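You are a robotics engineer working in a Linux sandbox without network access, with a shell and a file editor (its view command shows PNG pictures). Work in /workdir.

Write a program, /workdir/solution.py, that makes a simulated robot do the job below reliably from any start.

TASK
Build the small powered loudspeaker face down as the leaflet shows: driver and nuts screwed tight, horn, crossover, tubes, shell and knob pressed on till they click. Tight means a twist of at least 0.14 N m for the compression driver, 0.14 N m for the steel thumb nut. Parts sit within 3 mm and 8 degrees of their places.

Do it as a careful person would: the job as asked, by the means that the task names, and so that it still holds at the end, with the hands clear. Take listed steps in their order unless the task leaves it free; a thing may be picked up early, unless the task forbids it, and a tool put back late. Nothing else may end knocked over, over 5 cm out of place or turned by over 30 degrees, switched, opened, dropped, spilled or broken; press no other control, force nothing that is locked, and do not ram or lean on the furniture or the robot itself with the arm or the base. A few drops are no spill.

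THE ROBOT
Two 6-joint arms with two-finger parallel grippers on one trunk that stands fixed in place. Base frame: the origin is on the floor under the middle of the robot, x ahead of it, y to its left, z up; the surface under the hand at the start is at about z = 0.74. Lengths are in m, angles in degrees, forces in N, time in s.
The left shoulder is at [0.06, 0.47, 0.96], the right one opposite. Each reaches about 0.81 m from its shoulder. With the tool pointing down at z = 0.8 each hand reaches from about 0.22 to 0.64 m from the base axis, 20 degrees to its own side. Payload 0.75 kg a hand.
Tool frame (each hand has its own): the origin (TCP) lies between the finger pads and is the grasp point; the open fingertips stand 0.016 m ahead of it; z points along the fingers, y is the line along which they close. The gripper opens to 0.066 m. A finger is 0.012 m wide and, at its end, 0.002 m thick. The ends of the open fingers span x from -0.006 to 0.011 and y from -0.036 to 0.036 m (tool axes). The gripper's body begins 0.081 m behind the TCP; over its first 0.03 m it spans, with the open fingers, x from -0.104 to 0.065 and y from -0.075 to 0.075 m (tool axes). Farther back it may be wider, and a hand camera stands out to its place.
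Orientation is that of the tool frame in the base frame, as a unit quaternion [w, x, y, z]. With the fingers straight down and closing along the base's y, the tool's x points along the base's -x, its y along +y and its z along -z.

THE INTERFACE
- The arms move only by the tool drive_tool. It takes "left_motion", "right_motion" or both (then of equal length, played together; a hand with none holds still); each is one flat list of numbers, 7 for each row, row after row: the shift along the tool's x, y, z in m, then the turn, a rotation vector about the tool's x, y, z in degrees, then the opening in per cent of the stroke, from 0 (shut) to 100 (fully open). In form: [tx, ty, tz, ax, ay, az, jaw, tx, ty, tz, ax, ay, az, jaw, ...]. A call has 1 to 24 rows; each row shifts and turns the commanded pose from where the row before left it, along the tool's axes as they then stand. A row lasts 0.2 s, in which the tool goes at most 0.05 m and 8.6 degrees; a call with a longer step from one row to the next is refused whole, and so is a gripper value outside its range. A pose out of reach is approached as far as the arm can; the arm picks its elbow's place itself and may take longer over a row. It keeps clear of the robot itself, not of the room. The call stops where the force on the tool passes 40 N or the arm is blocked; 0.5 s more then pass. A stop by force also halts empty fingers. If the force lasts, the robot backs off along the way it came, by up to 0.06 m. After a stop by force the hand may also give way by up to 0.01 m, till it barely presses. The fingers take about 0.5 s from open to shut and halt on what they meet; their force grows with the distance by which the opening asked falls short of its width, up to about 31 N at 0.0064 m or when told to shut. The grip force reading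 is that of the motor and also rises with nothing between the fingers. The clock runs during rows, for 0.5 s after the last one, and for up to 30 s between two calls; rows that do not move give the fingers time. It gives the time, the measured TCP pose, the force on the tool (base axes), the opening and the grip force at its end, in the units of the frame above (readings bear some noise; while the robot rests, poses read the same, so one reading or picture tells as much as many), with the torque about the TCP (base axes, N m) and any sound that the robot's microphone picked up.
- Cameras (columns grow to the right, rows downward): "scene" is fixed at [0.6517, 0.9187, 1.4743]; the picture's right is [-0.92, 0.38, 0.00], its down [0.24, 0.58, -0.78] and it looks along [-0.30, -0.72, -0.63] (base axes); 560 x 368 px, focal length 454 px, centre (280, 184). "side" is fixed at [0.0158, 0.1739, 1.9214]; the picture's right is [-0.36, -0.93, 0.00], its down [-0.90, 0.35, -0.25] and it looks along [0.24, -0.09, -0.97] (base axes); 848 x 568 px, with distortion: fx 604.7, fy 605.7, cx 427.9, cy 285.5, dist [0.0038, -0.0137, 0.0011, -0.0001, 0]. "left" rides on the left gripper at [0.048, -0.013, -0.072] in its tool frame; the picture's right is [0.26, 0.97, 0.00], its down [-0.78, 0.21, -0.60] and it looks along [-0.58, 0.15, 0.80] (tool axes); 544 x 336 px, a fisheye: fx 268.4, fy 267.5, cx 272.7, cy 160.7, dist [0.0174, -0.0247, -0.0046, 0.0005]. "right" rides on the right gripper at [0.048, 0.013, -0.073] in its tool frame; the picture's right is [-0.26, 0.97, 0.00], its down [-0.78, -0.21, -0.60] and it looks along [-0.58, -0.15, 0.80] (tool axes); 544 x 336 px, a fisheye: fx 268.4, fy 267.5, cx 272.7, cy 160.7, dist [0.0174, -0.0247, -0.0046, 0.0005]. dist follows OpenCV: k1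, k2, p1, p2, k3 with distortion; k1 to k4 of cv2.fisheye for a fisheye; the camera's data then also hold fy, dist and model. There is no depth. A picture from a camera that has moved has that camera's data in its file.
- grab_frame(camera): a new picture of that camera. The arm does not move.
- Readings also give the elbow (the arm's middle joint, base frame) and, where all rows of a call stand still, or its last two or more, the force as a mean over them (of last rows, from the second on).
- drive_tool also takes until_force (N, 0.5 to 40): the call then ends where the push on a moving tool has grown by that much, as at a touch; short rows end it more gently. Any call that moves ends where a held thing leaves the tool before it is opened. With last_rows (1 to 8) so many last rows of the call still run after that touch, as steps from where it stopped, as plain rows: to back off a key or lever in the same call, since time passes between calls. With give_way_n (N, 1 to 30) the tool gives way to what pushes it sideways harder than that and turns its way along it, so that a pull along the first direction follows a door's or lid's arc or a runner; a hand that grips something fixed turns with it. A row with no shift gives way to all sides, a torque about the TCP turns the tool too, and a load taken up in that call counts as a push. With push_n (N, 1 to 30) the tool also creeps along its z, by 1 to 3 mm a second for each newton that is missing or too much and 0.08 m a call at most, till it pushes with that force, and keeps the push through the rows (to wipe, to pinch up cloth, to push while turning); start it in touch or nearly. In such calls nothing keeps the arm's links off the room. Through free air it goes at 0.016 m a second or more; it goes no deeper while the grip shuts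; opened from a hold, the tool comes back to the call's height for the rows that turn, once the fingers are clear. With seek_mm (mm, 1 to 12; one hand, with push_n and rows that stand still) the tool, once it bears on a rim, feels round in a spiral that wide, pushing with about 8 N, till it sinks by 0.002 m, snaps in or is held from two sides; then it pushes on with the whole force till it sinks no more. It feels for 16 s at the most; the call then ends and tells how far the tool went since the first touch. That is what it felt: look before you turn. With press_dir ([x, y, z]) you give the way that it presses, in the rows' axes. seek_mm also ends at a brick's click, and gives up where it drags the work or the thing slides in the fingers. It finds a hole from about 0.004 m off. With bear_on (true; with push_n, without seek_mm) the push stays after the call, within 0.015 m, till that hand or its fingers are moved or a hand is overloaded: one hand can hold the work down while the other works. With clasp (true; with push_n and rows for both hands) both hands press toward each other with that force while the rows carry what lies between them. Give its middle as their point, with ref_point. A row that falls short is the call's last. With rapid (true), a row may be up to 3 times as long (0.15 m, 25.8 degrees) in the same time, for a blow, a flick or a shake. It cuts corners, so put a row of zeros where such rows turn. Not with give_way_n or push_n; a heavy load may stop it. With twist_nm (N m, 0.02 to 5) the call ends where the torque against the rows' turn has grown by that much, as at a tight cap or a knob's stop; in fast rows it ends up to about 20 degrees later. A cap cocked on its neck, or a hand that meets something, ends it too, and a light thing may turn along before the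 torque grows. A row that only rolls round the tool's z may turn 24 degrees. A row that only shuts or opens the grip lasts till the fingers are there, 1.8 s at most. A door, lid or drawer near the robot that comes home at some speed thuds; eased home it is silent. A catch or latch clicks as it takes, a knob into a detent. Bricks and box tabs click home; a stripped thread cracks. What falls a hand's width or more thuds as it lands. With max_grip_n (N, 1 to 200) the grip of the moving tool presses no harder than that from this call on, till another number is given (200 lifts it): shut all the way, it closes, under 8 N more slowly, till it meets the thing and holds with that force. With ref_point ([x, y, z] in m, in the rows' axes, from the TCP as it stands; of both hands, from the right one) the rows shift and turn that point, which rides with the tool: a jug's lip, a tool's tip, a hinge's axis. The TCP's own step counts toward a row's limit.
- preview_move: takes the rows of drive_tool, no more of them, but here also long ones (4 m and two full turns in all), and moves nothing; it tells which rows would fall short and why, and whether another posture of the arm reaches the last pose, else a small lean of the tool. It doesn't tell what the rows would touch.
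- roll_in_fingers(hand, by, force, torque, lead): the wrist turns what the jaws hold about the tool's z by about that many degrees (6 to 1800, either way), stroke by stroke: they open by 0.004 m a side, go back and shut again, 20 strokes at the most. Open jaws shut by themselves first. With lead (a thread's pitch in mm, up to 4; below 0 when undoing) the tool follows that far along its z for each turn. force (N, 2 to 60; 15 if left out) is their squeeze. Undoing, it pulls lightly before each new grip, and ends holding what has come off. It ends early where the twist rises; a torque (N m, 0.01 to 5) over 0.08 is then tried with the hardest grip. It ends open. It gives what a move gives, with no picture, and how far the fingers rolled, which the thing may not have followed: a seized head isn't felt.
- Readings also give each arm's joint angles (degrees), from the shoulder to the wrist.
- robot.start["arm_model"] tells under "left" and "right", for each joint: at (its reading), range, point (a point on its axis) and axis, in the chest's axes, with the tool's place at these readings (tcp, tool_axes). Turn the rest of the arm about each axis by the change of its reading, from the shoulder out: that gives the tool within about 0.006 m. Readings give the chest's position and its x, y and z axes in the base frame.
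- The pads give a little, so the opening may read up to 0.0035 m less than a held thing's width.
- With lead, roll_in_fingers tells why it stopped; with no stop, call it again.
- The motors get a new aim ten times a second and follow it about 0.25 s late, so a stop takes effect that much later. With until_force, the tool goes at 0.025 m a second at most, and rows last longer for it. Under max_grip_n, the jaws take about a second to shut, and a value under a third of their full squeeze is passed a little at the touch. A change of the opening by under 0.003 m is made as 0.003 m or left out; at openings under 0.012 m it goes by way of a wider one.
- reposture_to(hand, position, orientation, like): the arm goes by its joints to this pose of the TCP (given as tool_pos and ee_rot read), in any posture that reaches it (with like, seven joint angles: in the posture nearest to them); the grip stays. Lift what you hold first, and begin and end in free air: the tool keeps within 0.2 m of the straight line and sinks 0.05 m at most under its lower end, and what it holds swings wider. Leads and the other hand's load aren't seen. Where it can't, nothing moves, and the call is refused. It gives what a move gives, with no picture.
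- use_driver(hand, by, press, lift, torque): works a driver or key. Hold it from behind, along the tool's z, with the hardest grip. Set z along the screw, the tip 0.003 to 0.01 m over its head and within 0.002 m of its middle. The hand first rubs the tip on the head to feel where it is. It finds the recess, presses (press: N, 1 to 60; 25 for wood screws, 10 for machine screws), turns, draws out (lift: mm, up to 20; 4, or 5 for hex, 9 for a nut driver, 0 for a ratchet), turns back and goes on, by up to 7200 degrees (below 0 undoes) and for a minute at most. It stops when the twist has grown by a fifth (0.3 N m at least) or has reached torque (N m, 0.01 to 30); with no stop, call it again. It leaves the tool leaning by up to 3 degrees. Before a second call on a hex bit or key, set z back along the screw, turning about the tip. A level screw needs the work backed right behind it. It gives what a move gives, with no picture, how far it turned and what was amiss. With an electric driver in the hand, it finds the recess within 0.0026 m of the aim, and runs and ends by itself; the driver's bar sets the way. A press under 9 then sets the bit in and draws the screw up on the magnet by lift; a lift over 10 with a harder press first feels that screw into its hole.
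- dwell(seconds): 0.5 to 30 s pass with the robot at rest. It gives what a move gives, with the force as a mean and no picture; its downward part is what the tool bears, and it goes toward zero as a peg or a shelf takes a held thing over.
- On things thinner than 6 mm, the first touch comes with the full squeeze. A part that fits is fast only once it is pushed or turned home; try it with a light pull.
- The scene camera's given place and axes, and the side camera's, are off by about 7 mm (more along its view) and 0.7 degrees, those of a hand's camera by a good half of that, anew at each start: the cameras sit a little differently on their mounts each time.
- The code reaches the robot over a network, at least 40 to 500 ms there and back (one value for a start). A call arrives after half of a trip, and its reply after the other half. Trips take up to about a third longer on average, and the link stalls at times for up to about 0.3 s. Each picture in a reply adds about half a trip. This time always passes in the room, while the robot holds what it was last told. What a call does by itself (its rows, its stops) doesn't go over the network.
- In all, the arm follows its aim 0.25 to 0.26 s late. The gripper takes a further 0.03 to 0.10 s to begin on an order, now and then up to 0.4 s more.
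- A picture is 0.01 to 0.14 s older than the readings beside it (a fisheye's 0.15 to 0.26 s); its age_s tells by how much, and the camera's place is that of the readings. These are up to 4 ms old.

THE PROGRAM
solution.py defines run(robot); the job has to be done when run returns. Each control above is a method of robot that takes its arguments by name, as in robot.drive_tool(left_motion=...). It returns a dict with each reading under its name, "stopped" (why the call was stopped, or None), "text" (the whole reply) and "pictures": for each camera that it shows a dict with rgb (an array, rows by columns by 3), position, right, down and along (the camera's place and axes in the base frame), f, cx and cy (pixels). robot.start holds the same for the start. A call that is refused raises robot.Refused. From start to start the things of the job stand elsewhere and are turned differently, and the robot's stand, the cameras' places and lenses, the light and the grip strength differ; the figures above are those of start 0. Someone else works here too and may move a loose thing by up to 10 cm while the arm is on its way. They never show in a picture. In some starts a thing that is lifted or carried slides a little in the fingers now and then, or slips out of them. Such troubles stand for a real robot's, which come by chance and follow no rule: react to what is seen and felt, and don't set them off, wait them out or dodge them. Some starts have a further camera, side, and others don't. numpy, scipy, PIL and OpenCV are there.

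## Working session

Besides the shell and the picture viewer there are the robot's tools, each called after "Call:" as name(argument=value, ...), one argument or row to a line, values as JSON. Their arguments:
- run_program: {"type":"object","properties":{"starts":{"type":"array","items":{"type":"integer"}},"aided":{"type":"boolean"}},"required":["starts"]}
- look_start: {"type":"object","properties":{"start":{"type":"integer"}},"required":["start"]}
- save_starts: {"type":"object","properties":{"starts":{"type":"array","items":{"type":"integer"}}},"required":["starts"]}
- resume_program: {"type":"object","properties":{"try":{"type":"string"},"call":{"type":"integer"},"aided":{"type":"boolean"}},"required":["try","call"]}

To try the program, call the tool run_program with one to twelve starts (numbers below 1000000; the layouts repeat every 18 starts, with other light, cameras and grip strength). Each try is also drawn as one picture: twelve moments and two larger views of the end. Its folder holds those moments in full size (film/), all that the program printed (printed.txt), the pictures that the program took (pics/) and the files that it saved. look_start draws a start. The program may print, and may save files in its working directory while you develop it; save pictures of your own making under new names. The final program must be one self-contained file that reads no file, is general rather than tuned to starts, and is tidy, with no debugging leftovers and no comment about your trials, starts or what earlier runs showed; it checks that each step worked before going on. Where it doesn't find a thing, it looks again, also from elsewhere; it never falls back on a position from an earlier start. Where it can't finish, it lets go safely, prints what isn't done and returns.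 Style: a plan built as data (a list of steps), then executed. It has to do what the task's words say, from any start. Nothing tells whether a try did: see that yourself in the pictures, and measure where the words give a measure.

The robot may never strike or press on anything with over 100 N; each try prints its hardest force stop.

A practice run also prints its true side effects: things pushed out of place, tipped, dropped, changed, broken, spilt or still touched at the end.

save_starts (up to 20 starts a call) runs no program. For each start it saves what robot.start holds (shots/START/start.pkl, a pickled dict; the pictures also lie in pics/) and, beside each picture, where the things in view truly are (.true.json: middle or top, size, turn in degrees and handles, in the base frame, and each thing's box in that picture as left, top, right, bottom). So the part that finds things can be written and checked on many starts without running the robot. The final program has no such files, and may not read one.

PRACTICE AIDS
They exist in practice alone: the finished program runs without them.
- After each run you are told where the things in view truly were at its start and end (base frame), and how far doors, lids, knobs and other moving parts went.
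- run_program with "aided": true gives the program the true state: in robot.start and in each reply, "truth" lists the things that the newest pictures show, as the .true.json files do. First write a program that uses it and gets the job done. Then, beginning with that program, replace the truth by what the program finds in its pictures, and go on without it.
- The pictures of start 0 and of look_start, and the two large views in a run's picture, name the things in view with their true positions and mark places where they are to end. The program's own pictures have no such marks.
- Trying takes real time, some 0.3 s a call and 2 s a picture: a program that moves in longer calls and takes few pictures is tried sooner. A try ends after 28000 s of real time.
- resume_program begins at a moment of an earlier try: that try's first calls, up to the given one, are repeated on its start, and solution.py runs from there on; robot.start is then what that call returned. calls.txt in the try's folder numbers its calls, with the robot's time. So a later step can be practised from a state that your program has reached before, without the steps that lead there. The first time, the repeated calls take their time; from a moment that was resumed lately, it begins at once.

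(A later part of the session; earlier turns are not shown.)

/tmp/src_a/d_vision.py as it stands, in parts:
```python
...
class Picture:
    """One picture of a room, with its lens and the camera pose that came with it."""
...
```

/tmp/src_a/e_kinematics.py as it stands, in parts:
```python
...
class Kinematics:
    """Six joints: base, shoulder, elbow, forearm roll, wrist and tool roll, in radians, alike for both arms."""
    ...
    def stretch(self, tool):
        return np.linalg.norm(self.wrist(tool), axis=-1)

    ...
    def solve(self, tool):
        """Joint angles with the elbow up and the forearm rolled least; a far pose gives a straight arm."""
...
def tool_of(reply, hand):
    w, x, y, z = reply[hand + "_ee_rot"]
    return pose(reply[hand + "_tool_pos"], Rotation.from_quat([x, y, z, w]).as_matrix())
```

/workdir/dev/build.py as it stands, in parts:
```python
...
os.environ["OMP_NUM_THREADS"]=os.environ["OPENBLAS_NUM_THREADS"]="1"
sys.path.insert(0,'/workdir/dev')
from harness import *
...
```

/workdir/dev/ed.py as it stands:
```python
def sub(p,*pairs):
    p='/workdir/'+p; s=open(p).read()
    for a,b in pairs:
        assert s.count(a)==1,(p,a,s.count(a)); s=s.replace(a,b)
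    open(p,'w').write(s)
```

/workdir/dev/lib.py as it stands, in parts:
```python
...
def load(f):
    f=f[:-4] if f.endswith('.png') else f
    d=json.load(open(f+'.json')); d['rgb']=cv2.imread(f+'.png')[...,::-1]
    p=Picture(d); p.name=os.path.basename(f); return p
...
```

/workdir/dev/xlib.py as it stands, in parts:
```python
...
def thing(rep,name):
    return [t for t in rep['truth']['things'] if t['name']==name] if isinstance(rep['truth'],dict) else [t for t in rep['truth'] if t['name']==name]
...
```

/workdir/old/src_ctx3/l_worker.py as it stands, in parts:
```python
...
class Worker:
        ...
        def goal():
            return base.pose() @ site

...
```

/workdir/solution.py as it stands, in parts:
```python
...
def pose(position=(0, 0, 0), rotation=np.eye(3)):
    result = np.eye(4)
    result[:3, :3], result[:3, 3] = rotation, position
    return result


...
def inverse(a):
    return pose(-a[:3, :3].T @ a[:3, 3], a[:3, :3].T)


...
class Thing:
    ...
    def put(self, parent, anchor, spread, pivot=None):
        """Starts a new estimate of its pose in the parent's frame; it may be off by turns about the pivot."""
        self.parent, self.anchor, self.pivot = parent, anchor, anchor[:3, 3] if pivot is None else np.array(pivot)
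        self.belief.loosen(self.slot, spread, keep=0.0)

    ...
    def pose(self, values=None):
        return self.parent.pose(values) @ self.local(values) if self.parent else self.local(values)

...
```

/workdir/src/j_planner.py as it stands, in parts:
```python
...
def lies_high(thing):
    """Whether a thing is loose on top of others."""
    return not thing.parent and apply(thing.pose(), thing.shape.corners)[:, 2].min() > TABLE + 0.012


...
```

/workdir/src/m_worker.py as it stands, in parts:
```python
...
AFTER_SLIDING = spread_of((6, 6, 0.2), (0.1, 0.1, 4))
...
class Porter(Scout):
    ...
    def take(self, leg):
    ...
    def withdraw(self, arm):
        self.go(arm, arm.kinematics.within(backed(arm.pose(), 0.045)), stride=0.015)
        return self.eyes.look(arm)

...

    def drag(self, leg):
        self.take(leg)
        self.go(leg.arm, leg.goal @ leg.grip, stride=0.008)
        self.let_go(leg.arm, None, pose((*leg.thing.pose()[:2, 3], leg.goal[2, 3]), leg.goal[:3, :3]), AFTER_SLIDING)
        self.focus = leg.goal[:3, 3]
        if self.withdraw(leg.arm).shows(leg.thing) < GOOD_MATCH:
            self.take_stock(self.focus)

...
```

```bash
cd /workdir; cat > /tmp/e3.py <<'EOF'
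import sys; sys.path.insert(0,'/workdir/dev')
from ed import sub
sub('src/m_worker.py',
('''    def drag(self, leg):
        self.take(leg)
''','''    def drag(self, leg):
        self.take(leg)
        riders = {thing: inverse(leg.thing.pose()) @ thing.pose() for thing in self.things
                  if leg.thing is self.baffle and lies_high(thing)}
'''),
('''        self.focus = leg.goal[:3, 3]
        if self.withdraw(''','''        for thing, local in riders.items():
            thing.put(None, leg.thing.pose() @ local, AFTER_SLIDING)
        self.focus = leg.goal[:3, 3]
        if self.withdraw('''))
EOF
python3 /tmp/e3.py; python3 dev/build.py && python3 -c "import solution" && cp solution.py old/solution_035.py && cp -r src old/src_035; sed -n 1,40p solution.py; grep -nE "log\(|open\(|pickle|truth|start [0-9]" solution.py; python3 -m pyflakes solution.py 2>/dev/null | head; diff old/solution_032.py solution.py | grep -c '^[<>]'
```

```text
2732 lines
"""Builds the small powered loudspeaker face down, as its leaflet shows.

The job is the list PLAN. The hand cameras find the parts; edge models of the parts, fitted to every picture, keep one
estimate of where the parts and the hands truly are. A planner picks the arm, the grip and the stopovers for each step,
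and each step is checked by sight, by its click or by its twist before the next one begins.
"""

import itertools
from dataclasses import dataclass, replace
from functools import cached_property

import cv2
import numpy as np
from scipy.optimize import linear_sum_assignment
from scipy.spatial.transform import Rotation

MM = 0.001
UP = np.array([0.0, 0.0, 1.0])


# ---------------------------------------------------------------- geometry

def turn(vector):
    """Rotation matrix of a rotation vector in radians."""
    return cv2.Rodrigues(np.asarray(vector, float))[0]


def rotvec(matrix):
    return Rotation.from_matrix(matrix).as_rotvec()


def about(axis, degrees):
    return turn(np.eye(3)["xyz".index(axis)] * np.radians(degrees))


def pose(position=(0, 0, 0), rotation=np.eye(3)):
    result = np.eye(4)
    result[:3, :3], result[:3, 3] = rotation, position
    return result

174:        key = round(np.log(spacing) * 4)
1238:    logs = np.log(halved(picture.smooth) + 8)
1240:    return logs[..., ::2] - logs[..., 1:2], light, light > np.percentile(light, 90) - 0.7, light > np.log(258)
1265:    return looks, ~(burnt & (level > np.log(245))) & (halved(picture.usable) > 0)
1673:        def in_the_open(some, up=0.0):
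1677:        last = in_the_open(goal[None], rise)[0] if aside else among(relief, goal, rise)
1678:        lay, unchecked = in_the_open(places), np.ones(len(places), bool)
150
```

Call:
run_program(
  starts=[172,173,174,175,176,177,178,179],
)

```text
start 172: the program ran to its end; ended at 2320 s after 1240 calls; force stops 0; side effects: none; picture: runs/035_start172/film.png
truly, at the start (base frame, m): speaker baffle middle [0.47, 0.097, 0.759], turned -87.0 degrees; woofer middle [0.489, -0.158, 0.768], turned -101.0 degrees; amplifier plate middle [0.497, -0.357, 0.756], turned 133.0 degrees; tweeter horn middle [0.298, -0.143, 0.762], turned -81.0 degrees; compression driver middle [0.323, 0.091, 0.754], turned 85.0 degrees; crossover board middle [0.283, -0.366, 0.75], turned -151.0 degrees; red port tube middle [0.295, -0.058, 0.753], turned -134.0 degrees; red port tube middle [0.267, -0.235, 0.753], turned -76.0 degrees; rear shell middle [0.471, 0.463, 0.795], turned -89.0 degrees; steel thumb nut middle [0.331, 0.164, 0.751], turned 27.0 degrees; steel thumb nut middle [0.275, 0.026, 0.751], turned -6.0 degrees; steel thumb nut middle [0.237, 0.03, 0.751], turned -93.0 degrees; steel thumb nut middle [0.319, 0.229, 0.751], turned 135.0 degrees; yellow volume knob middle [0.263, 0.136, 0.748], turned 157.0 degrees; leaflet middle [0.745, 0.026, 0.873], turned -106.0 degrees
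truly, at the end (base frame, m): speaker baffle middle [0.399, 0.034, 0.759], turned -69.0 degrees; woofer middle [0.375, 0.098, 0.788], turned 111.0 degrees; amplifier plate middle [0.398, 0.034, 0.859], turned -68.0 degrees; tweeter horn middle [0.432, -0.048, 0.783], turned -69.0 degrees; compression driver middle [0.432, -0.048, 0.81], turned -100.0 degrees; crossover board middle [0.408, 0.011, 0.775], turned 111.0 degrees; red port tube middle [0.496, -0.036, 0.788], turned 95.0 degrees; red port tube middle [0.376, -0.083, 0.788], turned 29.0 degrees; rear shell middle [0.405, 0.02, 0.815], turned -68.0 degrees; steel thumb nut middle [0.31, 0.125, 0.775], turned 52.0 degrees; steel thumb nut middle [0.428, -0.038, 0.868], turned -54.0 degrees; steel thumb nut middle [0.371, 0.105, 0.868], turned 177.0 degrees; steel thumb nut middle [0.439, 0.069, 0.775], turned 76.0 degrees; yellow volume knob middle [0.436, 0.01, 0.868], turned 13.0 degrees
truly, parts that move: bench power supply volts knob turns from 0 (shut) to 270 (open) degrees: 0 at the start, 0 to 0 on the way, 0 at the end; bench power supply amps knob turns from 0 (shut) to 270 (open) degrees: 0 at the start, 0 to 0 on the way, 0 at the end; power button slides from 0 (shut) to 2 (open) mm: -0 at the start, -0 to -0 on the way, -0 at the end
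woofer: the nut is not where it was
second port tube: the tube does not click
first plate nut: the nut slipped out of the fingers
first plate nut: the nut does not go in
The loudspeaker is built.

start 173: the program ran to its end; ended at 1956 s after 1108 calls; force stops 0; side effects: sp nut is still touched; picture: runs/035_start173/film.png
truly, at the start (base frame, m): speaker baffle middle [0.445, 0.045, 0.759], turned -100.0 degrees; woofer middle [0.487, -0.248, 0.768], turned 23.0 degrees; amplifier plate middle [0.535, -0.466, 0.756], turned -148.0 degrees; tweeter horn middle [0.343, -0.194, 0.762], turned 19.0 degrees; compression driver middle [0.265, -0.295, 0.754], turned -4.0 degrees; crossover board middle [0.298, -0.433, 0.75], turned 114.0 degrees; red port tube middle [0.275, -0.032, 0.753], turned -105.0 degrees; red port tube middle [0.252, -0.204, 0.753], turned -36.0 degrees; rear shell middle [0.419, 0.396, 0.795], turned -8.0 degrees; steel thumb nut middle [0.237, 0.055, 0.751], turned -35.0 degrees; steel thumb nut middle [0.231, 0.12, 0.751], turned -99.0 degrees; steel thumb nut middle [0.277, 0.131, 0.751], turned -128.0 degrees; steel thumb nut middle [0.369, -0.309, 0.751], turned 44.0 degrees; yellow volume knob middle [0.278, -0.081, 0.748], turned 163.0 degrees
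truly, at the end (base frame, m): speaker baffle middle [0.4, 0.045, 0.759], turned -80.0 degrees; woofer middle [0.388, 0.111, 0.788], turned -170.0 degrees; amplifier plate middle [0.4, 0.046, 0.859], turned -80.0 degrees; tweeter horn middle [0.415, -0.042, 0.783], turned 100.0 degrees; compression driver middle [0.415, -0.042, 0.81], turned -25.0 degrees; crossover board middle [0.404, 0.021, 0.775], turned -80.0 degrees; red port tube middle [0.354, -0.065, 0.788], turned -176.0 degrees; red port tube middle [0.48, -0.043, 0.788], turned -154.0 degrees; rear shell middle [0.403, 0.03, 0.815], turned -80.0 degrees; steel thumb nut middle [0.331, 0.153, 0.775], turned 84.0 degrees; steel thumb nut middle [0.387, 0.121, 0.868], turned 50.0 degrees; steel thumb nut middle [0.446, 0.071, 0.775], turned 124.0 degrees; steel thumb nut middle [0.445, -0.05, 1.053], turned 116.0 degrees; yellow volume knob middle [0.428, -0.194, 0.748], turned 148.0 degrees; leaflet middle [0.731, 0.07, 0.873], turned -86.0 degrees
truly, parts that move: bench power supply amps knob turns from 0 (shut) to 270 (open) degrees: 0 at the start, 0 to 0 on the way, 0 at the end; bench power supply volts knob turns from 0 (shut) to 270 (open) degrees: 0 at the start, 0 to 0 on the way, 0 at the end; power button slides from 0 (shut) to 2 (open) mm: -0 at the start, -0 to -0 on the way, -0 at the end
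first port tube: the tube does not click
second port tube: the tube does not click
second port tube: the tube slipped out of the fingers
rear shell: the shell slipped out of the fingers
second plate nut: the nut slipped out of the fingers
second plate nut: it found no way there; nothing moved
second plate nut: it found no way there; nothing moved
second plate nut: it found no way there; nothing moved
second plate nut: it found no way there; nothing moved
second plate nut: it found no way there; nothing moved
second plate nut: it found no way there; nothing moved
second plate nut: it found no way there; nothing moved
Giving up: the second plate nut could not be fitted
The hands could not be cleared: it found no way there; nothing moved
Not done: second plate nut, volume knob

start 174: the program ran to its end; ended at 2012 s after 1200 calls; force stops 0; side effects: none; picture: runs/035_start174/film.png
truly, at the start (base frame, m): speaker baffle middle [0.493, 0.087, 0.759], turned -92.0 degrees; woofer middle [0.565, -0.149, 0.768], turned -97.0 degrees; amplifier plate middle [0.596, -0.344, 0.756], turned -54.0 degrees; tweeter horn middle [0.361, -0.138, 0.762], turned 62.0 degrees; compression driver middle [0.298, -0.257, 0.754], turned 83.0 degrees; crossover board middle [0.393, -0.342, 0.75], turned -66.0 degrees; red port tube middle [0.309, -0.015, 0.753], turned -141.0 degrees; red port tube middle [0.279, -0.15, 0.753], turned 0.0 degrees; rear shell middle [0.466, 0.442, 0.795], turned -13.0 degrees; steel thumb nut middle [0.453, 0.28, 0.751], turned 7.0 degrees; steel thumb nut middle [0.299, 0.045, 0.751], turned 65.0 degrees; steel thumb nut middle [0.326, 0.148, 0.751], turned 48.0 degrees; steel thumb nut middle [0.35, 0.055, 0.751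], turned -93.0 degrees; yellow volume knob middle [0.345, 0.23, 0.748], turned -12.0 degrees
truly, at the end (base frame, m): speaker baffle middle [0.348, 0.089, 0.759], turned -82.0 degrees; woofer middle [0.337, 0.156, 0.788], turned -171.0 degrees; amplifier plate middle [0.347, 0.089, 0.859], turned -82.0 degrees; tweeter horn middle [0.361, 0.002, 0.783], turned 99.0 degrees; compression driver middle [0.361, 0.002, 0.81], turned 112.0 degrees; crossover board middle [0.351, 0.066, 0.775], turned 98.0 degrees; red port tube middle [0.299, -0.019, 0.788], turned -9.0 degrees; red port tube middle [0.426, 0.0, 0.788], turned -155.0 degrees; rear shell middle [0.35, 0.075, 0.815], turned -81.0 degrees; steel thumb nut middle [0.395, 0.115, 0.775], turned -132.0 degrees; steel thumb nut middle [0.336, 0.166, 0.868], turned 110.0 degrees; steel thumb nut middle [0.281, 0.199, 0.775], turned 41.0 degrees; steel thumb nut middle [0.359, 0.013, 0.868], turned -49.0 degrees; yellow volume knob middle [0.378, 0.057, 0.868], turned -153.0 degrees
truly, parts that move: bench power supply amps knob turns from 0 (shut) to 270 (open) degrees: 0 at the start, 0 to 0 on the way, 0 at the end; bench power supply volts knob turns from 0 (shut) to 270 (open) degrees: 0 at the start, 0 to 0 on the way, 0 at the end; power button slides from 0 (shut) to 2 (open) mm: -0 at the start, -0 to -0 on the way, -0 at the end
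woofer: the nut is not where it was
woofer: the woofer does not go in
first port tube: the tube does not click
The loudspeaker is built.

start 175: the program ran to its end; ended at 2036 s after 1085 calls; force stops 0; side effects: none; picture: runs/035_start175/film.png
truly, at the start (base frame, m): speaker baffle middle [0.44, 0.08, 0.759], turned -90.0 degrees; woofer middle [0.503, -0.142, 0.768], turned -88.0 degrees; amplifier plate middle [0.485, -0.388, 0.756], turned -75.0 degrees; tweeter horn middle [0.373, -0.167, 0.762], turned -131.0 degrees; compression driver middle [0.302, -0.296, 0.754], turned -55.0 degrees; crossover board middle [0.222, -0.288, 0.75], turned -8.0 degrees; red port tube middle [0.238, 0.015, 0.753], turned 100.0 degrees; red port tube middle [0.346, -0.421, 0.753], turned 109.0 degrees; rear shell middle [0.356, 0.409, 0.795], turned -89.0 degrees; steel thumb nut middle [0.27, 0.122, 0.751], turned -104.0 degrees; steel thumb nut middle [0.305, 0.209, 0.751], turned -52.0 degrees; steel thumb nut middle [0.233, 0.079, 0.751], turned -54.0 degrees; steel thumb nut middle [0.303, -0.011, 0.751], turned -90.0 degrees; yellow volume knob middle [0.289, -0.162, 0.748], turned -96.0 degrees; leaflet middle [0.72, 0.101, 0.873], turned -79.0 degrees
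truly, at the end (base frame, m): speaker baffle middle [0.411, -0.126, 0.759], turned -92.0 degrees; woofer middle [0.412, -0.059, 0.788], turned -2.0 degrees; amplifier plate middle [0.41, -0.126, 0.859], turned -92.0 degrees; tweeter horn middle [0.408, -0.214, 0.783], turned 88.0 degrees; compression driver middle [0.408, -0.214, 0.81], turned -42.0 degrees; crossover board middle [0.41, -0.15, 0.775], turned -92.0 degrees; red port tube middle [0.344, -0.224, 0.788], turned 43.0 degrees; red port tube middle [0.472, -0.228, 0.788], turned -122.0 degrees; rear shell middle [0.41, -0.141, 0.815], turned -92.0 degrees; steel thumb nut middle [0.413, -0.049, 0.868], turned -16.0 degrees; steel thumb nut middle [0.364, -0.007, 0.775], turned 132.0 degrees; steel thumb nut middle [0.461, -0.11, 0.775], turned 73.0 degrees; steel thumb nut middle [0.409, -0.203, 0.868], turned -51.0 degrees; yellow volume knob middle [0.435, -0.162, 0.868], turned 24.0 degrees
truly, parts that move: bench power supply volts knob turns from 0 (shut) to 270 (open) degrees: 0 at the start, 0 to 0 on the way, 0 at the end; bench power supply amps knob turns from 0 (shut) to 270 (open) degrees: 0 at the start, 0 to 0 on the way, 0 at the end; power button slides from 0 (shut) to 2 (open) mm: -0 at the start, -0 to -0 on the way, -0 at the end
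second woofer nut: the nut slipped out of the fingers
horn: the horn is not where it was
The loudspeaker is built.

start 176: the program ran to its end; ended at 2236 s after 1078 calls; force stops 0; side effects: none; picture: runs/035_start176/film.png
truly, at the start (base frame, m): speaker baffle middle [0.48, 0.071, 0.759], turned -92.0 degrees; woofer middle [0.569, -0.16, 0.768], turned -96.0 degrees; amplifier plate middle [0.588, -0.4, 0.756], turned -127.0 degrees; tweeter horn middle [0.378, -0.227, 0.762], turned -105.0 degrees; compression driver middle [0.434, -0.393, 0.754], turned 23.0 degrees; crossover board middle [0.329, -0.414, 0.75], turned 39.0 degrees; red port tube middle [0.335, -0.033, 0.753], turned -32.0 degrees; red port tube middle [0.261, -0.028, 0.753], turned 122.0 degrees; rear shell middle [0.461, 0.418, 0.795], turned 141.0 degrees; steel thumb nut middle [0.333, 0.053, 0.751], turned -96.0 degrees; steel thumb nut middle [0.354, -0.118, 0.751], turned 79.0 degrees; steel thumb nut middle [0.304, 0.131, 0.751], turned 41.0 degrees; steel thumb nut middle [0.397, -0.321, 0.751], turned 82.0 degrees; yellow volume knob middle [0.445, -0.114, 0.748], turned -67.0 degrees
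truly, at the end (base frame, m): speaker baffle middle [0.358, 0.069, 0.759], turned -82.0 degrees; woofer middle [0.349, 0.136, 0.788], turned -82.0 degrees; amplifier plate middle [0.359, 0.07, 0.859], turned -82.0 degrees; tweeter horn middle [0.37, -0.018, 0.783], turned -82.0 degrees; compression driver middle [0.37, -0.018, 0.81], turned 64.0 degrees; crossover board middle [0.361, 0.045, 0.775], turned -82.0 degrees; red port tube middle [0.435, -0.021, 0.788], turned -159.0 degrees; red port tube middle [0.308, -0.039, 0.788], turned 170.0 degrees; rear shell middle [0.36, 0.054, 0.815], turned -82.0 degrees; steel thumb nut middle [0.292, 0.179, 0.775], turned -136.0 degrees; steel thumb nut middle [0.368, -0.007, 0.868], turned -28.0 degrees; steel thumb nut middle [0.347, 0.145, 0.868], turned 55.0 degrees; steel thumb nut middle [0.405, 0.093, 0.775], turned -69.0 degrees; yellow volume knob middle [0.389, 0.038, 0.868], turned -120.0 degrees
truly, parts that move: bench power supply amps knob turns from 0 (shut) to 270 (open) degrees: 0 at the start, 0 to 0 on the way, 0 at the end; bench power supply volts knob turns from 0 (shut) to 270 (open) degrees: 0 at the start, 0 to 0 on the way, 0 at the end; power button slides from 0 (shut) to 2 (open) mm: -0 at the start, -0 to -0 on the way, -0 at the end
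first port tube: the tube does not click
The loudspeaker is built.

start 177: the program ran to its end; ended at 1951 s after 1058 calls; force stops 0; side effects: none; picture: runs/035_start177/film.png
truly, at the start (base frame, m): speaker baffle middle [0.44, 0.08, 0.759], turned -90.0 degrees; woofer middle [0.511, -0.161, 0.768], turned -90.0 degrees; amplifier plate middle [0.574, -0.369, 0.756], turned -90.0 degrees; tweeter horn middle [0.328, -0.149, 0.762], turned -39.0 degrees; compression driver middle [0.363, -0.306, 0.754], turned -2.0 degrees; crossover board middle [0.301, -0.275, 0.75], turned 179.0 degrees; red port tube middle [0.276, 0.162, 0.753], turned -148.0 degrees; red port tube middle [0.413, -0.412, 0.753], turned 75.0 degrees; rear shell middle [0.403, 0.47, 0.795], turned 55.0 degrees; steel thumb nut middle [0.234, 0.039, 0.751], turned 77.0 degrees; steel thumb nut middle [0.284, 0.091, 0.751], turned 79.0 degrees; steel thumb nut middle [0.29, -0.031, 0.751], turned -137.0 degrees; steel thumb nut middle [0.246, -0.264, 0.751], turned 92.0 degrees; yellow volume knob middle [0.225, -0.122, 0.748], turned -18.0 degrees
truly, at the end (base frame, m): speaker baffle middle [0.374, -0.049, 0.759], turned -102.0 degrees; woofer middle [0.388, 0.017, 0.788], turned 168.0 degrees; amplifier plate middle [0.373, -0.048, 0.859], turned -103.0 degrees; tweeter horn middle [0.355, -0.135, 0.783], turned 78.0 degrees; crossover board middle [0.369, -0.073, 0.775], turned 77.0 degrees; red port tube middle [0.415, -0.161, 0.788], turned -132.0 degrees; red port tube middle [0.29, -0.133, 0.788], turned -74.0 degrees; rear shell middle [0.371, -0.064, 0.815], turned -103.0 degrees; steel thumb nut middle [0.391, 0.026, 0.868], turned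 -160.0 degrees; steel thumb nut middle [0.351, 0.077, 0.775], turned -7.0 degrees; steel thumb nut middle [0.357, -0.124, 0.868], turned 150.0 degrees; steel thumb nut middle [0.427, -0.042, 0.775], turned -47.0 degrees; yellow volume knob middle [0.391, -0.089, 0.868], turned -76.0 degrees
truly, parts that move: bench power supply amps knob turns from 0 (shut) to 270 (open) degrees: 0 at the start, 0 to 0 on the way, 0 at the end; bench power supply volts knob turns from 0 (shut) to 270 (open) degrees: 0 at the start, 0 to 0 on the way, 0 at the end; power button slides from 0 (shut) to 2 (open) mm: -0 at the start, -0 to -0 on the way, -0 at the end
first port tube: the tube does not click
The loudspeaker is built.

start 178: the program ran to its end; ended at 2291 s after 1060 calls; force stops 0; side effects: none; picture: runs/035_start178/film.png
truly, at the start (base frame, m): speaker baffle middle [0.523, 0.073, 0.759], turned -88.0 degrees; woofer middle [0.612, -0.159, 0.768], turned -89.0 degrees; amplifier plate middle [0.579, -0.365, 0.756], turned 19.0 degrees; tweeter horn middle [0.481, -0.162, 0.762], turned -120.0 degrees; compression driver middle [0.328, -0.273, 0.754], turned 39.0 degrees; crossover board middle [0.386, -0.426, 0.75], turned -76.0 degrees; red port tube middle [0.358, 0.058, 0.753], turned 87.0 degrees; red port tube middle [0.37, -0.187, 0.753], turned -154.0 degrees; rear shell middle [0.518, 0.475, 0.795], turned 113.0 degrees; steel thumb nut middle [0.375, 0.16, 0.751], turned 80.0 degrees; steel thumb nut middle [0.391, -0.067, 0.751], turned -171.0 degrees; steel thumb nut middle [0.386, 0.232, 0.751], turned -164.0 degrees; steel thumb nut middle [0.323, -0.122, 0.751], turned 31.0 degrees; yellow volume knob middle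 [0.418, -0.259, 0.748], turned -177.0 degrees
truly, at the end (base frame, m): speaker baffle middle [0.388, 0.048, 0.759], turned -88.0 degrees; woofer middle [0.387, 0.115, 0.788], turned -89.0 degrees; amplifier plate middle [0.389, 0.047, 0.859], turned -89.0 degrees; tweeter horn middle [0.391, -0.04, 0.783], turned -88.0 degrees; compression driver middle [0.391, -0.04, 0.81], turned -2.0 degrees; crossover board middle [0.389, 0.024, 0.775], turned 92.0 degrees; red port tube middle [0.455, -0.051, 0.788], turned 57.0 degrees; red port tube middle [0.327, -0.054, 0.788], turned 163.0 degrees; rear shell middle [0.389, 0.033, 0.815], turned -89.0 degrees; steel thumb nut middle [0.387, 0.125, 0.868], turned 75.0 degrees; steel thumb nut middle [0.438, 0.067, 0.775], turned -142.0 degrees; steel thumb nut middle [0.39, -0.029, 0.868], turned -62.0 degrees; yellow volume knob middle [0.416, 0.012, 0.868], turned 50.0 degrees
truly, parts that move: bench power supply amps knob turns from 0 (shut) to 270 (open) degrees: 0 at the start, 0 to 0 on the way, 0 at the end; bench power supply volts knob turns from 0 (shut) to 270 (open) degrees: 0 at the start, 0 to 0 on the way, 0 at the end; power button slides from 0 (shut) to 2 (open) mm: -0 at the start, -0 to -0 on the way, -0 at the end
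woofer: the nut is not where it was
second port tube: the tube does not click
The loudspeaker is built.

start 179: the program ran to its end; ended at 2076 s after 1038 calls; force stops 0; side effects: none; picture: runs/035_start179/film.png
truly, at the start (base frame, m): speaker baffle middle [0.561, 0.135, 0.759], turned -106.0 degrees; woofer middle [0.627, -0.154, 0.768], turned 174.0 degrees; amplifier plate middle [0.557, -0.357, 0.756], turned 4.0 degrees; tweeter horn middle [0.487, -0.102, 0.762], turned -96.0 degrees; compression driver middle [0.32, -0.241, 0.754], turned -142.0 degrees; crossover board middle [0.384, -0.389, 0.75], turned 19.0 degrees; red port tube middle [0.437, -0.205, 0.753], turned -46.0 degrees; red port tube middle [0.345, -0.072, 0.753], turned 76.0 degrees; rear shell middle [0.519, 0.511, 0.795], turned 122.0 degrees; steel thumb nut middle [0.323, 0.168, 0.751], turned 154.0 degrees; steel thumb nut middle [0.399, 0.044, 0.751], turned 71.0 degrees; steel thumb nut middle [0.312, -0.005, 0.751], turned -69.0 degrees; steel thumb nut middle [0.358, -0.011, 0.751], turned 152.0 degrees; yellow volume knob middle [0.508, -0.215, 0.748], turned 145.0 degrees
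truly, at the end (base frame, m): speaker baffle middle [0.389, 0.023, 0.759], turned -87.0 degrees; woofer middle [0.385, 0.091, 0.788], turned -177.0 degrees; amplifier plate middle [0.389, 0.024, 0.859], turned -87.0 degrees; tweeter horn middle [0.393, -0.064, 0.783], turned -87.0 degrees; compression driver middle [0.393, -0.064, 0.81], turned -138.0 degrees; crossover board middle [0.39, -0.001, 0.775], turned 94.0 degrees; red port tube middle [0.458, -0.073, 0.788], turned -145.0 degrees; red port tube middle [0.33, -0.08, 0.788], turned -14.0 degrees; rear shell middle [0.39, 0.008, 0.815], turned -87.0 degrees; steel thumb nut middle [0.385, 0.1, 0.868], turned 154.0 degrees; steel thumb nut middle [0.333, 0.139, 0.775], turned 34.0 degrees; steel thumb nut middle [0.393, -0.053, 0.868], turned -134.0 degrees; steel thumb nut middle [0.438, 0.044, 0.775], turned 107.0 degrees; yellow volume knob middle [0.417, -0.011, 0.868], turned 178.0 degrees
truly, parts that move: bench power supply amps knob turns from 0 (shut) to 270 (open) degrees: 0 at the start, 0 to 0 on the way, 0 at the end; bench power supply volts knob turns from 0 (shut) to 270 (open) degrees: 0 at the start, 0 to 0 on the way, 0 at the end; power button slides from 0 (shut) to 2 (open) mm: -0 at the start, -0 to -0 on the way, -0 at the end
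first port tube: the tube does not click
The loudspeaker is built.
```

```bash
cd /workdir; ls runs/035_start173 | head; tail -75 runs/035_start173/calls.txt | cut -c1-230; cat src/e_kinematics.py
```

```text
calls.txt
film
film.png
pics
printed.txt
solution.py
1026 1837.4 s drive_tool
1027 1837.5 s grab_frame
1028 1838.9 s drive_tool
1029 1840.2 s drive_tool
1030 1841.2 s drive_tool
1031 1842.4 s drive_tool
1032 1842.5 s grab_frame
1033 1843.9 s drive_tool
1034 1845.5 s drive_tool
1035 1846.3 s drive_tool
1036 1847.1 s drive_tool
1037 1848.9 s drive_tool
1038 1849.0 s grab_frame
1039 1855.2 s drive_tool
1040 1857.8 s drive_tool
1041 1857.9 s grab_frame
1042 1859.7 s drive_tool
1043 1859.7 s grab_frame
1044 1861.6 s drive_tool
1045 1862.6 s drive_tool
1046 1863.7 s drive_tool
1047 1865.1 s drive_tool
1048 1865.2 s grab_frame
1049 1868.2 s drive_tool
1050 1869.2 s drive_tool
1051 1870.0 s drive_tool
1052 1871.7 s drive_tool
1053 1873.5 s drive_tool
1054 1875.2 s drive_tool
1055 1875.3 s grab_frame
1056 1878.1 s drive_tool
1057 1878.2 s grab_frame
1058 1882.1 s drive_tool
1059 1882.2 s grab_frame
1060 1886.9 s drive_tool
1061 1887.0 s grab_frame
1062 1889.9 s drive_tool
1063 1890.0 s grab_frame
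1064 1894.1 s drive_tool
1065 1897.1 s drive_tool
1066 1897.2 s grab_frame
1067 1900.9 s drive_tool
1068 1901.0 s grab_frame
1069 1904.7 s drive_tool
1070 1908.4 s drive_tool
1071 1908.5 s grab_frame
1072 1911.6 s drive_tool
1073 1911.7 s grab_frame
1074 1916.3 s drive_tool
1075 1916.4 s grab_frame
1076 1918.1 s drive_tool
1077 1918.2 s grab_frame
1078 1920.0 s drive_tool
1079 1921.0 s drive_tool
1080 1922.5 s drive_tool
1081 1922.5 s grab_frame
1082 1929.5 s drive_tool
1083 1934.5 s drive_tool
1084 1934.6 s grab_frame
1085 1936.0 s drive_tool
1086 1936.1 s grab_frame
1087 1939.4 s drive_tool
1088 1939.5 s grab_frame
1089 1941.2 s drive_tool
1090 1941.3 s grab_frame
1091 1943.5 s drive_tool
1092 1943.5 s grab_frame
1093 1945.1 s drive_tool
1094 1946.5 s drive_tool
1095 1948.2 s drive_tool
1096 1949.9 s drive_tool
1097 1950.9 s drive_tool
1098 1952.6 s drive_tool
1099 1953.9 s drive_tool
1100 1955.6 s drive_tool
# ---------------------------------------------------------------- kinematics

DOWN = np.diag([-1.0, 1.0, -1.0])
TURNING = (0, 1, 3, 4, 5, 6)
REACH, SHOULDER_LIFT = 0.597, 12.6


class Kinematics:
    """Six joints: base, shoulder, elbow, forearm roll, wrist and tool roll, in radians, alike for both arms."""

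    def __init__(self, model, chest):
        points, at = np.array(model["point"]), np.radians(model["at"])
        self.shoulder = points[1] + chest
        self.signs = np.array([1, 1, 1, 1, 1, 1.0])
        self.signs[[0, 3, 5]] = np.sign(model["axis"][0][2])
        upper = points[3] - points[1]
        self.upper, self.fore = norm(upper), norm(points[5] - points[3])
        self.hand = norm(model["tcp"] - points[5])
        self.crook = np.arcsin(upper @ about("z", np.degrees(at[0] * self.signs[0]))[:, 0] / self.upper) - at[1]
        self.limits = np.sort(np.radians(model["range"])[list(TURNING)] * self.signs[:, None], 1)

    def chain(self, q):
        """The tool's pose, and a point and the axis of each joint."""
        links = ((0, 0, 0), self.upper * np.array([np.sin(self.crook), 0, np.cos(self.crook)]), (0, 0, self.fore),
                 (0, 0, 0), (0, 0, self.hand), (0, 0, 0))
        rotation, position, points, axes = np.eye(3), self.shoulder, [], []
        for angle, axis, link in zip(q, np.eye(3)[[2, 1, 1, 2, 1, 2]], links):
            points.append(position)
            axes.append(rotation @ axis)
            rotation = rotation @ turn(axis * angle)
            position = position + rotation @ link
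        return pose(position, rotation), np.array(points), np.array(axes)

    def forward(self, q):
        return self.chain(q)[0]

    def weight(self, q, load=0.0):
        """Torque of gravity on each joint, with a load in kg at the TCP."""
        tool, points, axes = self.chain(q)
        masses = np.array([0.8, 0.75, 0.8, load])
        centres = np.array([(points[1] + points[2]) / 2, (points[2] + points[4]) / 2,
                            0.55 * points[4] + 0.45 * tool[:3, 3], tool[:3, 3]])
        borne = masses * (np.arange(6)[:, None] <= (1, 2, 4, 5))
        arms = borne @ centres - borne.sum(1)[:, None] * points
        return 9.81 * (axes[:, 1] * arms[:, 0] - axes[:, 0] * arms[:, 1])

    def wrist(self, tool):
        """From the shoulder to the wrist."""
        return tool[..., :3, 3] - self.hand * tool[..., :3, 2] - self.shoulder

    def stretch(self, tool):
        return np.linalg.norm(self.wrist(tool), axis=-1)

    def within(self, tool):
        """The pose, drawn level toward the shoulder as far as it is out of reach."""
        x, y, z = self.wrist(tool)
        spare = min(np.sqrt(REACH ** 2 - z * z) / np.hypot(x, y) - 1, 0)
        return pose((spare * x, spare * y, 0)) @ tool

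    def solve(self, tool):
        """Joint angles with the elbow up and the forearm rolled least; a far pose gives a straight arm."""
        x, y, z = np.moveaxis(self.wrist(tool), -1, 0)
        base = np.arctan2(y, x)
        cosine = (x * x + y * y + z * z - self.upper ** 2 - self.fore ** 2) / (2 * self.upper * self.fore)
        bend = np.arccos(np.clip(cosine, -1, 1))
        lean = np.arctan2(np.hypot(x, y), z) - np.arctan2(np.sin(bend), self.upper / self.fore + np.cos(bend))
        across = np.stack([-np.sin(base), np.cos(base), 0 * base], -1)
        pitch = lean + bend
        along = np.stack([np.cos(base) * np.sin(pitch), np.sin(base) * np.sin(pitch), np.cos(pitch)], -1)
        rest = np.stack([np.cross(across, along), across, along], -2) @ tool[..., :3, :3]
        side = np.where(rest[..., 0, 2] >= 0, 1.0, -1.0)
        return np.stack([base, lean - self.crook, bend + self.crook,
                         np.arctan2(side * rest[..., 1, 2], side * rest[..., 0, 2]),
                         side * np.arccos(np.clip(rest[..., 2, 2], -1, 1)),
                         np.arctan2(side * rest[..., 2, 1], -side * rest[..., 2, 0])], -1)

    def burden(self, tool, q, load):
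        """Torque of gravity on the shoulder at many poses."""
        outward = np.stack([np.cos(q[..., 0]), np.sin(q[..., 0]), 0 * q[..., 0]], -1)
        wrist, tip = ((point * outward).sum(-1) for point in (self.wrist(tool), tool[..., :3, 3] - self.shoulder))
        return 9.81 * (0.775 * self.upper * np.sin(q[..., 1] + self.crook) + 0.815 * wrist + (0.36 + load) * tip)

    def strain(self, tool, load=0.0):
        """How awkward tool poses are; infinite where they are beyond the arm or near a limit or a singular posture."""
        q, stretch = self.solve(tool), self.stretch(tool)
        margin = np.degrees(np.minimum(q - self.limits[:, 0], self.limits[:, 1] - q).min(-1))
        twist, bend = np.degrees(np.abs(q[..., 3])), np.degrees(q[..., 4])
        lean = np.degrees(np.arccos(np.clip(-tool[..., 2, 2], -1, 1)))
        cost = (np.maximum(stretch - 0.55, 0) / 0.025) ** 2 + (lean / 30) ** 2 + (twist / 45) ** 2
        cost = cost + (np.maximum(30 - bend, 0) / 15) ** 2 + (np.maximum(20 - margin, 0) / 12) ** 2
        wrist, spare = self.wrist(tool), SHOULDER_LIFT - self.burden(tool, q, load)
        able = (wrist[..., 0] > 0.03) & (np.hypot(wrist[..., 0], wrist[..., 1]) > 0.13) & (stretch < REACH)
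        able &= (spare > 0) & (margin > 7) & (twist < 80) & (bend > 10)
        return np.where(able, cost + (np.maximum(0.7 - spare, 0) / 0.3) ** 2, np.inf)


def tool_of(reply, hand):
    w, x, y, z = reply[hand + "_ee_rot"]
    return pose(reply[hand + "_tool_pos"], Rotation.from_quat([x, y, z, w]).as_matrix())
```

View /workdir/runs/035_start173/film.png

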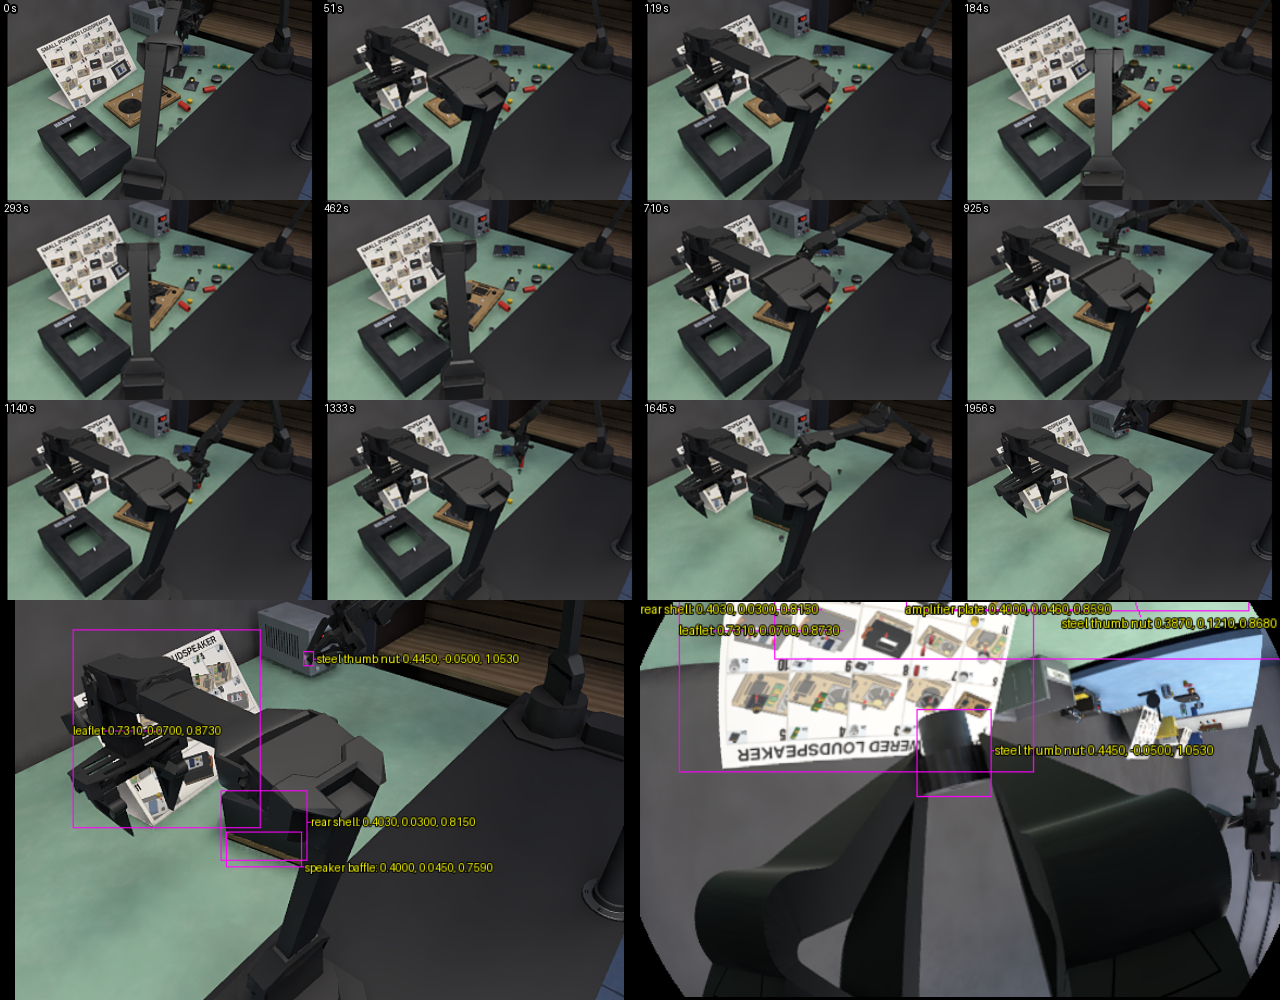

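```bash
cd /workdir; ls runs/035_start173/pics | tail -6; cat > /tmp/t2.py <<'EOF'
import sys; sys.path.insert(0,'/workdir/dev')
from harness import *
st=pickle.load(open('/workdir/runs/034_start164/start.pkl','rb'))
print(st['arm_model']['right']['range'], st['right_joint angles'])
K={h:Kinematics(st['arm_model'][h],np.array(st['chest position'])) for h in('left','right')}
M={h:inverse(tool_of(st,h))@Picture(st['pictures'][h]).read for h in K}
print(np.degrees(K['right'].limits), K['right'].signs)
for f in sorted(glob.glob('/workdir/runs/035_start173/pics/*.png'),key=os.path.getmtime)[-20:]:
    h=f.split('_')[-1][:-4]; p=load(f); T=p.read@inverse(M[h])
    print(os.path.basename(f),np.round(T[:3,3],3),np.round(T[:3,2],2),np.round(np.degrees(K[h].solve(T))),round(float(K[h].stretch(T)),3))
EOF
python3 /tmp/t2.py
```

```text
992_right.json
992_right.png
994_right.json
994_right.png
997_right.json
997_right.png
[[-175.0, 175.0], [-104.0, 70.0], [0.0, 0.0], [2.0, 178.0], [-175.0, 175.0], [-105.0, 126.0], [-175.0, 175.0]] [53.6, 24.7, 0.0, 70.6, 0.0, 86.1, 53.3]
[[-175.  175.]
 [-104.   70.]
 [   2.  178.]
 [-175.  175.]
 [-105.  126.]
 [-175.  175.]] [1. 1. 1. 1. 1. 1.]
648_right.png [ 0.488 -0.365  0.786] [-0.09  0.67 -0.74] [  -4.   40.   96.   47.   64. -134.] 0.447
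845_right.png [ 0.356 -0.062  0.811] [-0.01  0.03 -1.  ] [53. 39. 79.  2. 60. 12.] 0.502
762_right.png [ 0.32  -0.025  0.856] [ 0.39 -0.48 -0.79] [ 71.  55.  49. -32.  98. -58.] 0.573
449_right.png [ 0.418 -0.037  0.802] [ 0.    0.03 -1.  ] [ 50.  52.  57.   1.  70. -67.] 0.559
676_right.png [ 0.263 -0.025  0.794] [ 0.02  0.02 -1.  ] [66. 38. 85. -1. 56. 80.] 0.485
245_left.png [0.337 0.146 0.789] [-0.04 -0.05 -1.  ] [ -48.   30.  102.   -5.   48. -161.] 0.426
782_right.png [ 0.396 -0.231  0.782] [ 0.31 -0.56 -0.76] [ 52.  40.  97. -40.  68. 135.] 0.446
474_right.png [ 0.422 -0.038  0.846] [-0.02  0.03 -1.  ] [49. 50. 53.  2. 77.  7.] 0.566
133_right.png [0.395 0.094 0.831] [ 0.19  0.52 -0.84] [ 57.  50.  61.  12.  37. 160.] 0.55
463_right.png [ 0.265 -0.291  0.834] [ 0.01  0.03 -1.  ] [ 41.   2. 137.   1.  40.  -6.] 0.278
692_right.png [ 0.365 -0.191  0.781] [-0.67  0.03 -0.74] [32. 51. 74. 22. 91. 24.] 0.517
1004_right.png [0.377 0.059 0.927] [ 0.38  0.1  -0.92] [  65.   48.   43.  -18.   75. -124.] 0.583
696_right.png [ 0.345 -0.19   0.78 ] [-0.66  0.03 -0.75] [33. 48. 80. 23. 88. 23.] 0.5Traceback (most recent call last):
  File "/tmp/t2.py", line 9, in <module>
    h=f.split('_')[-1][:-4]; p=load(f); T=p.read@inverse(M[h])
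                                                         ~^^^
KeyError: 'side'
```

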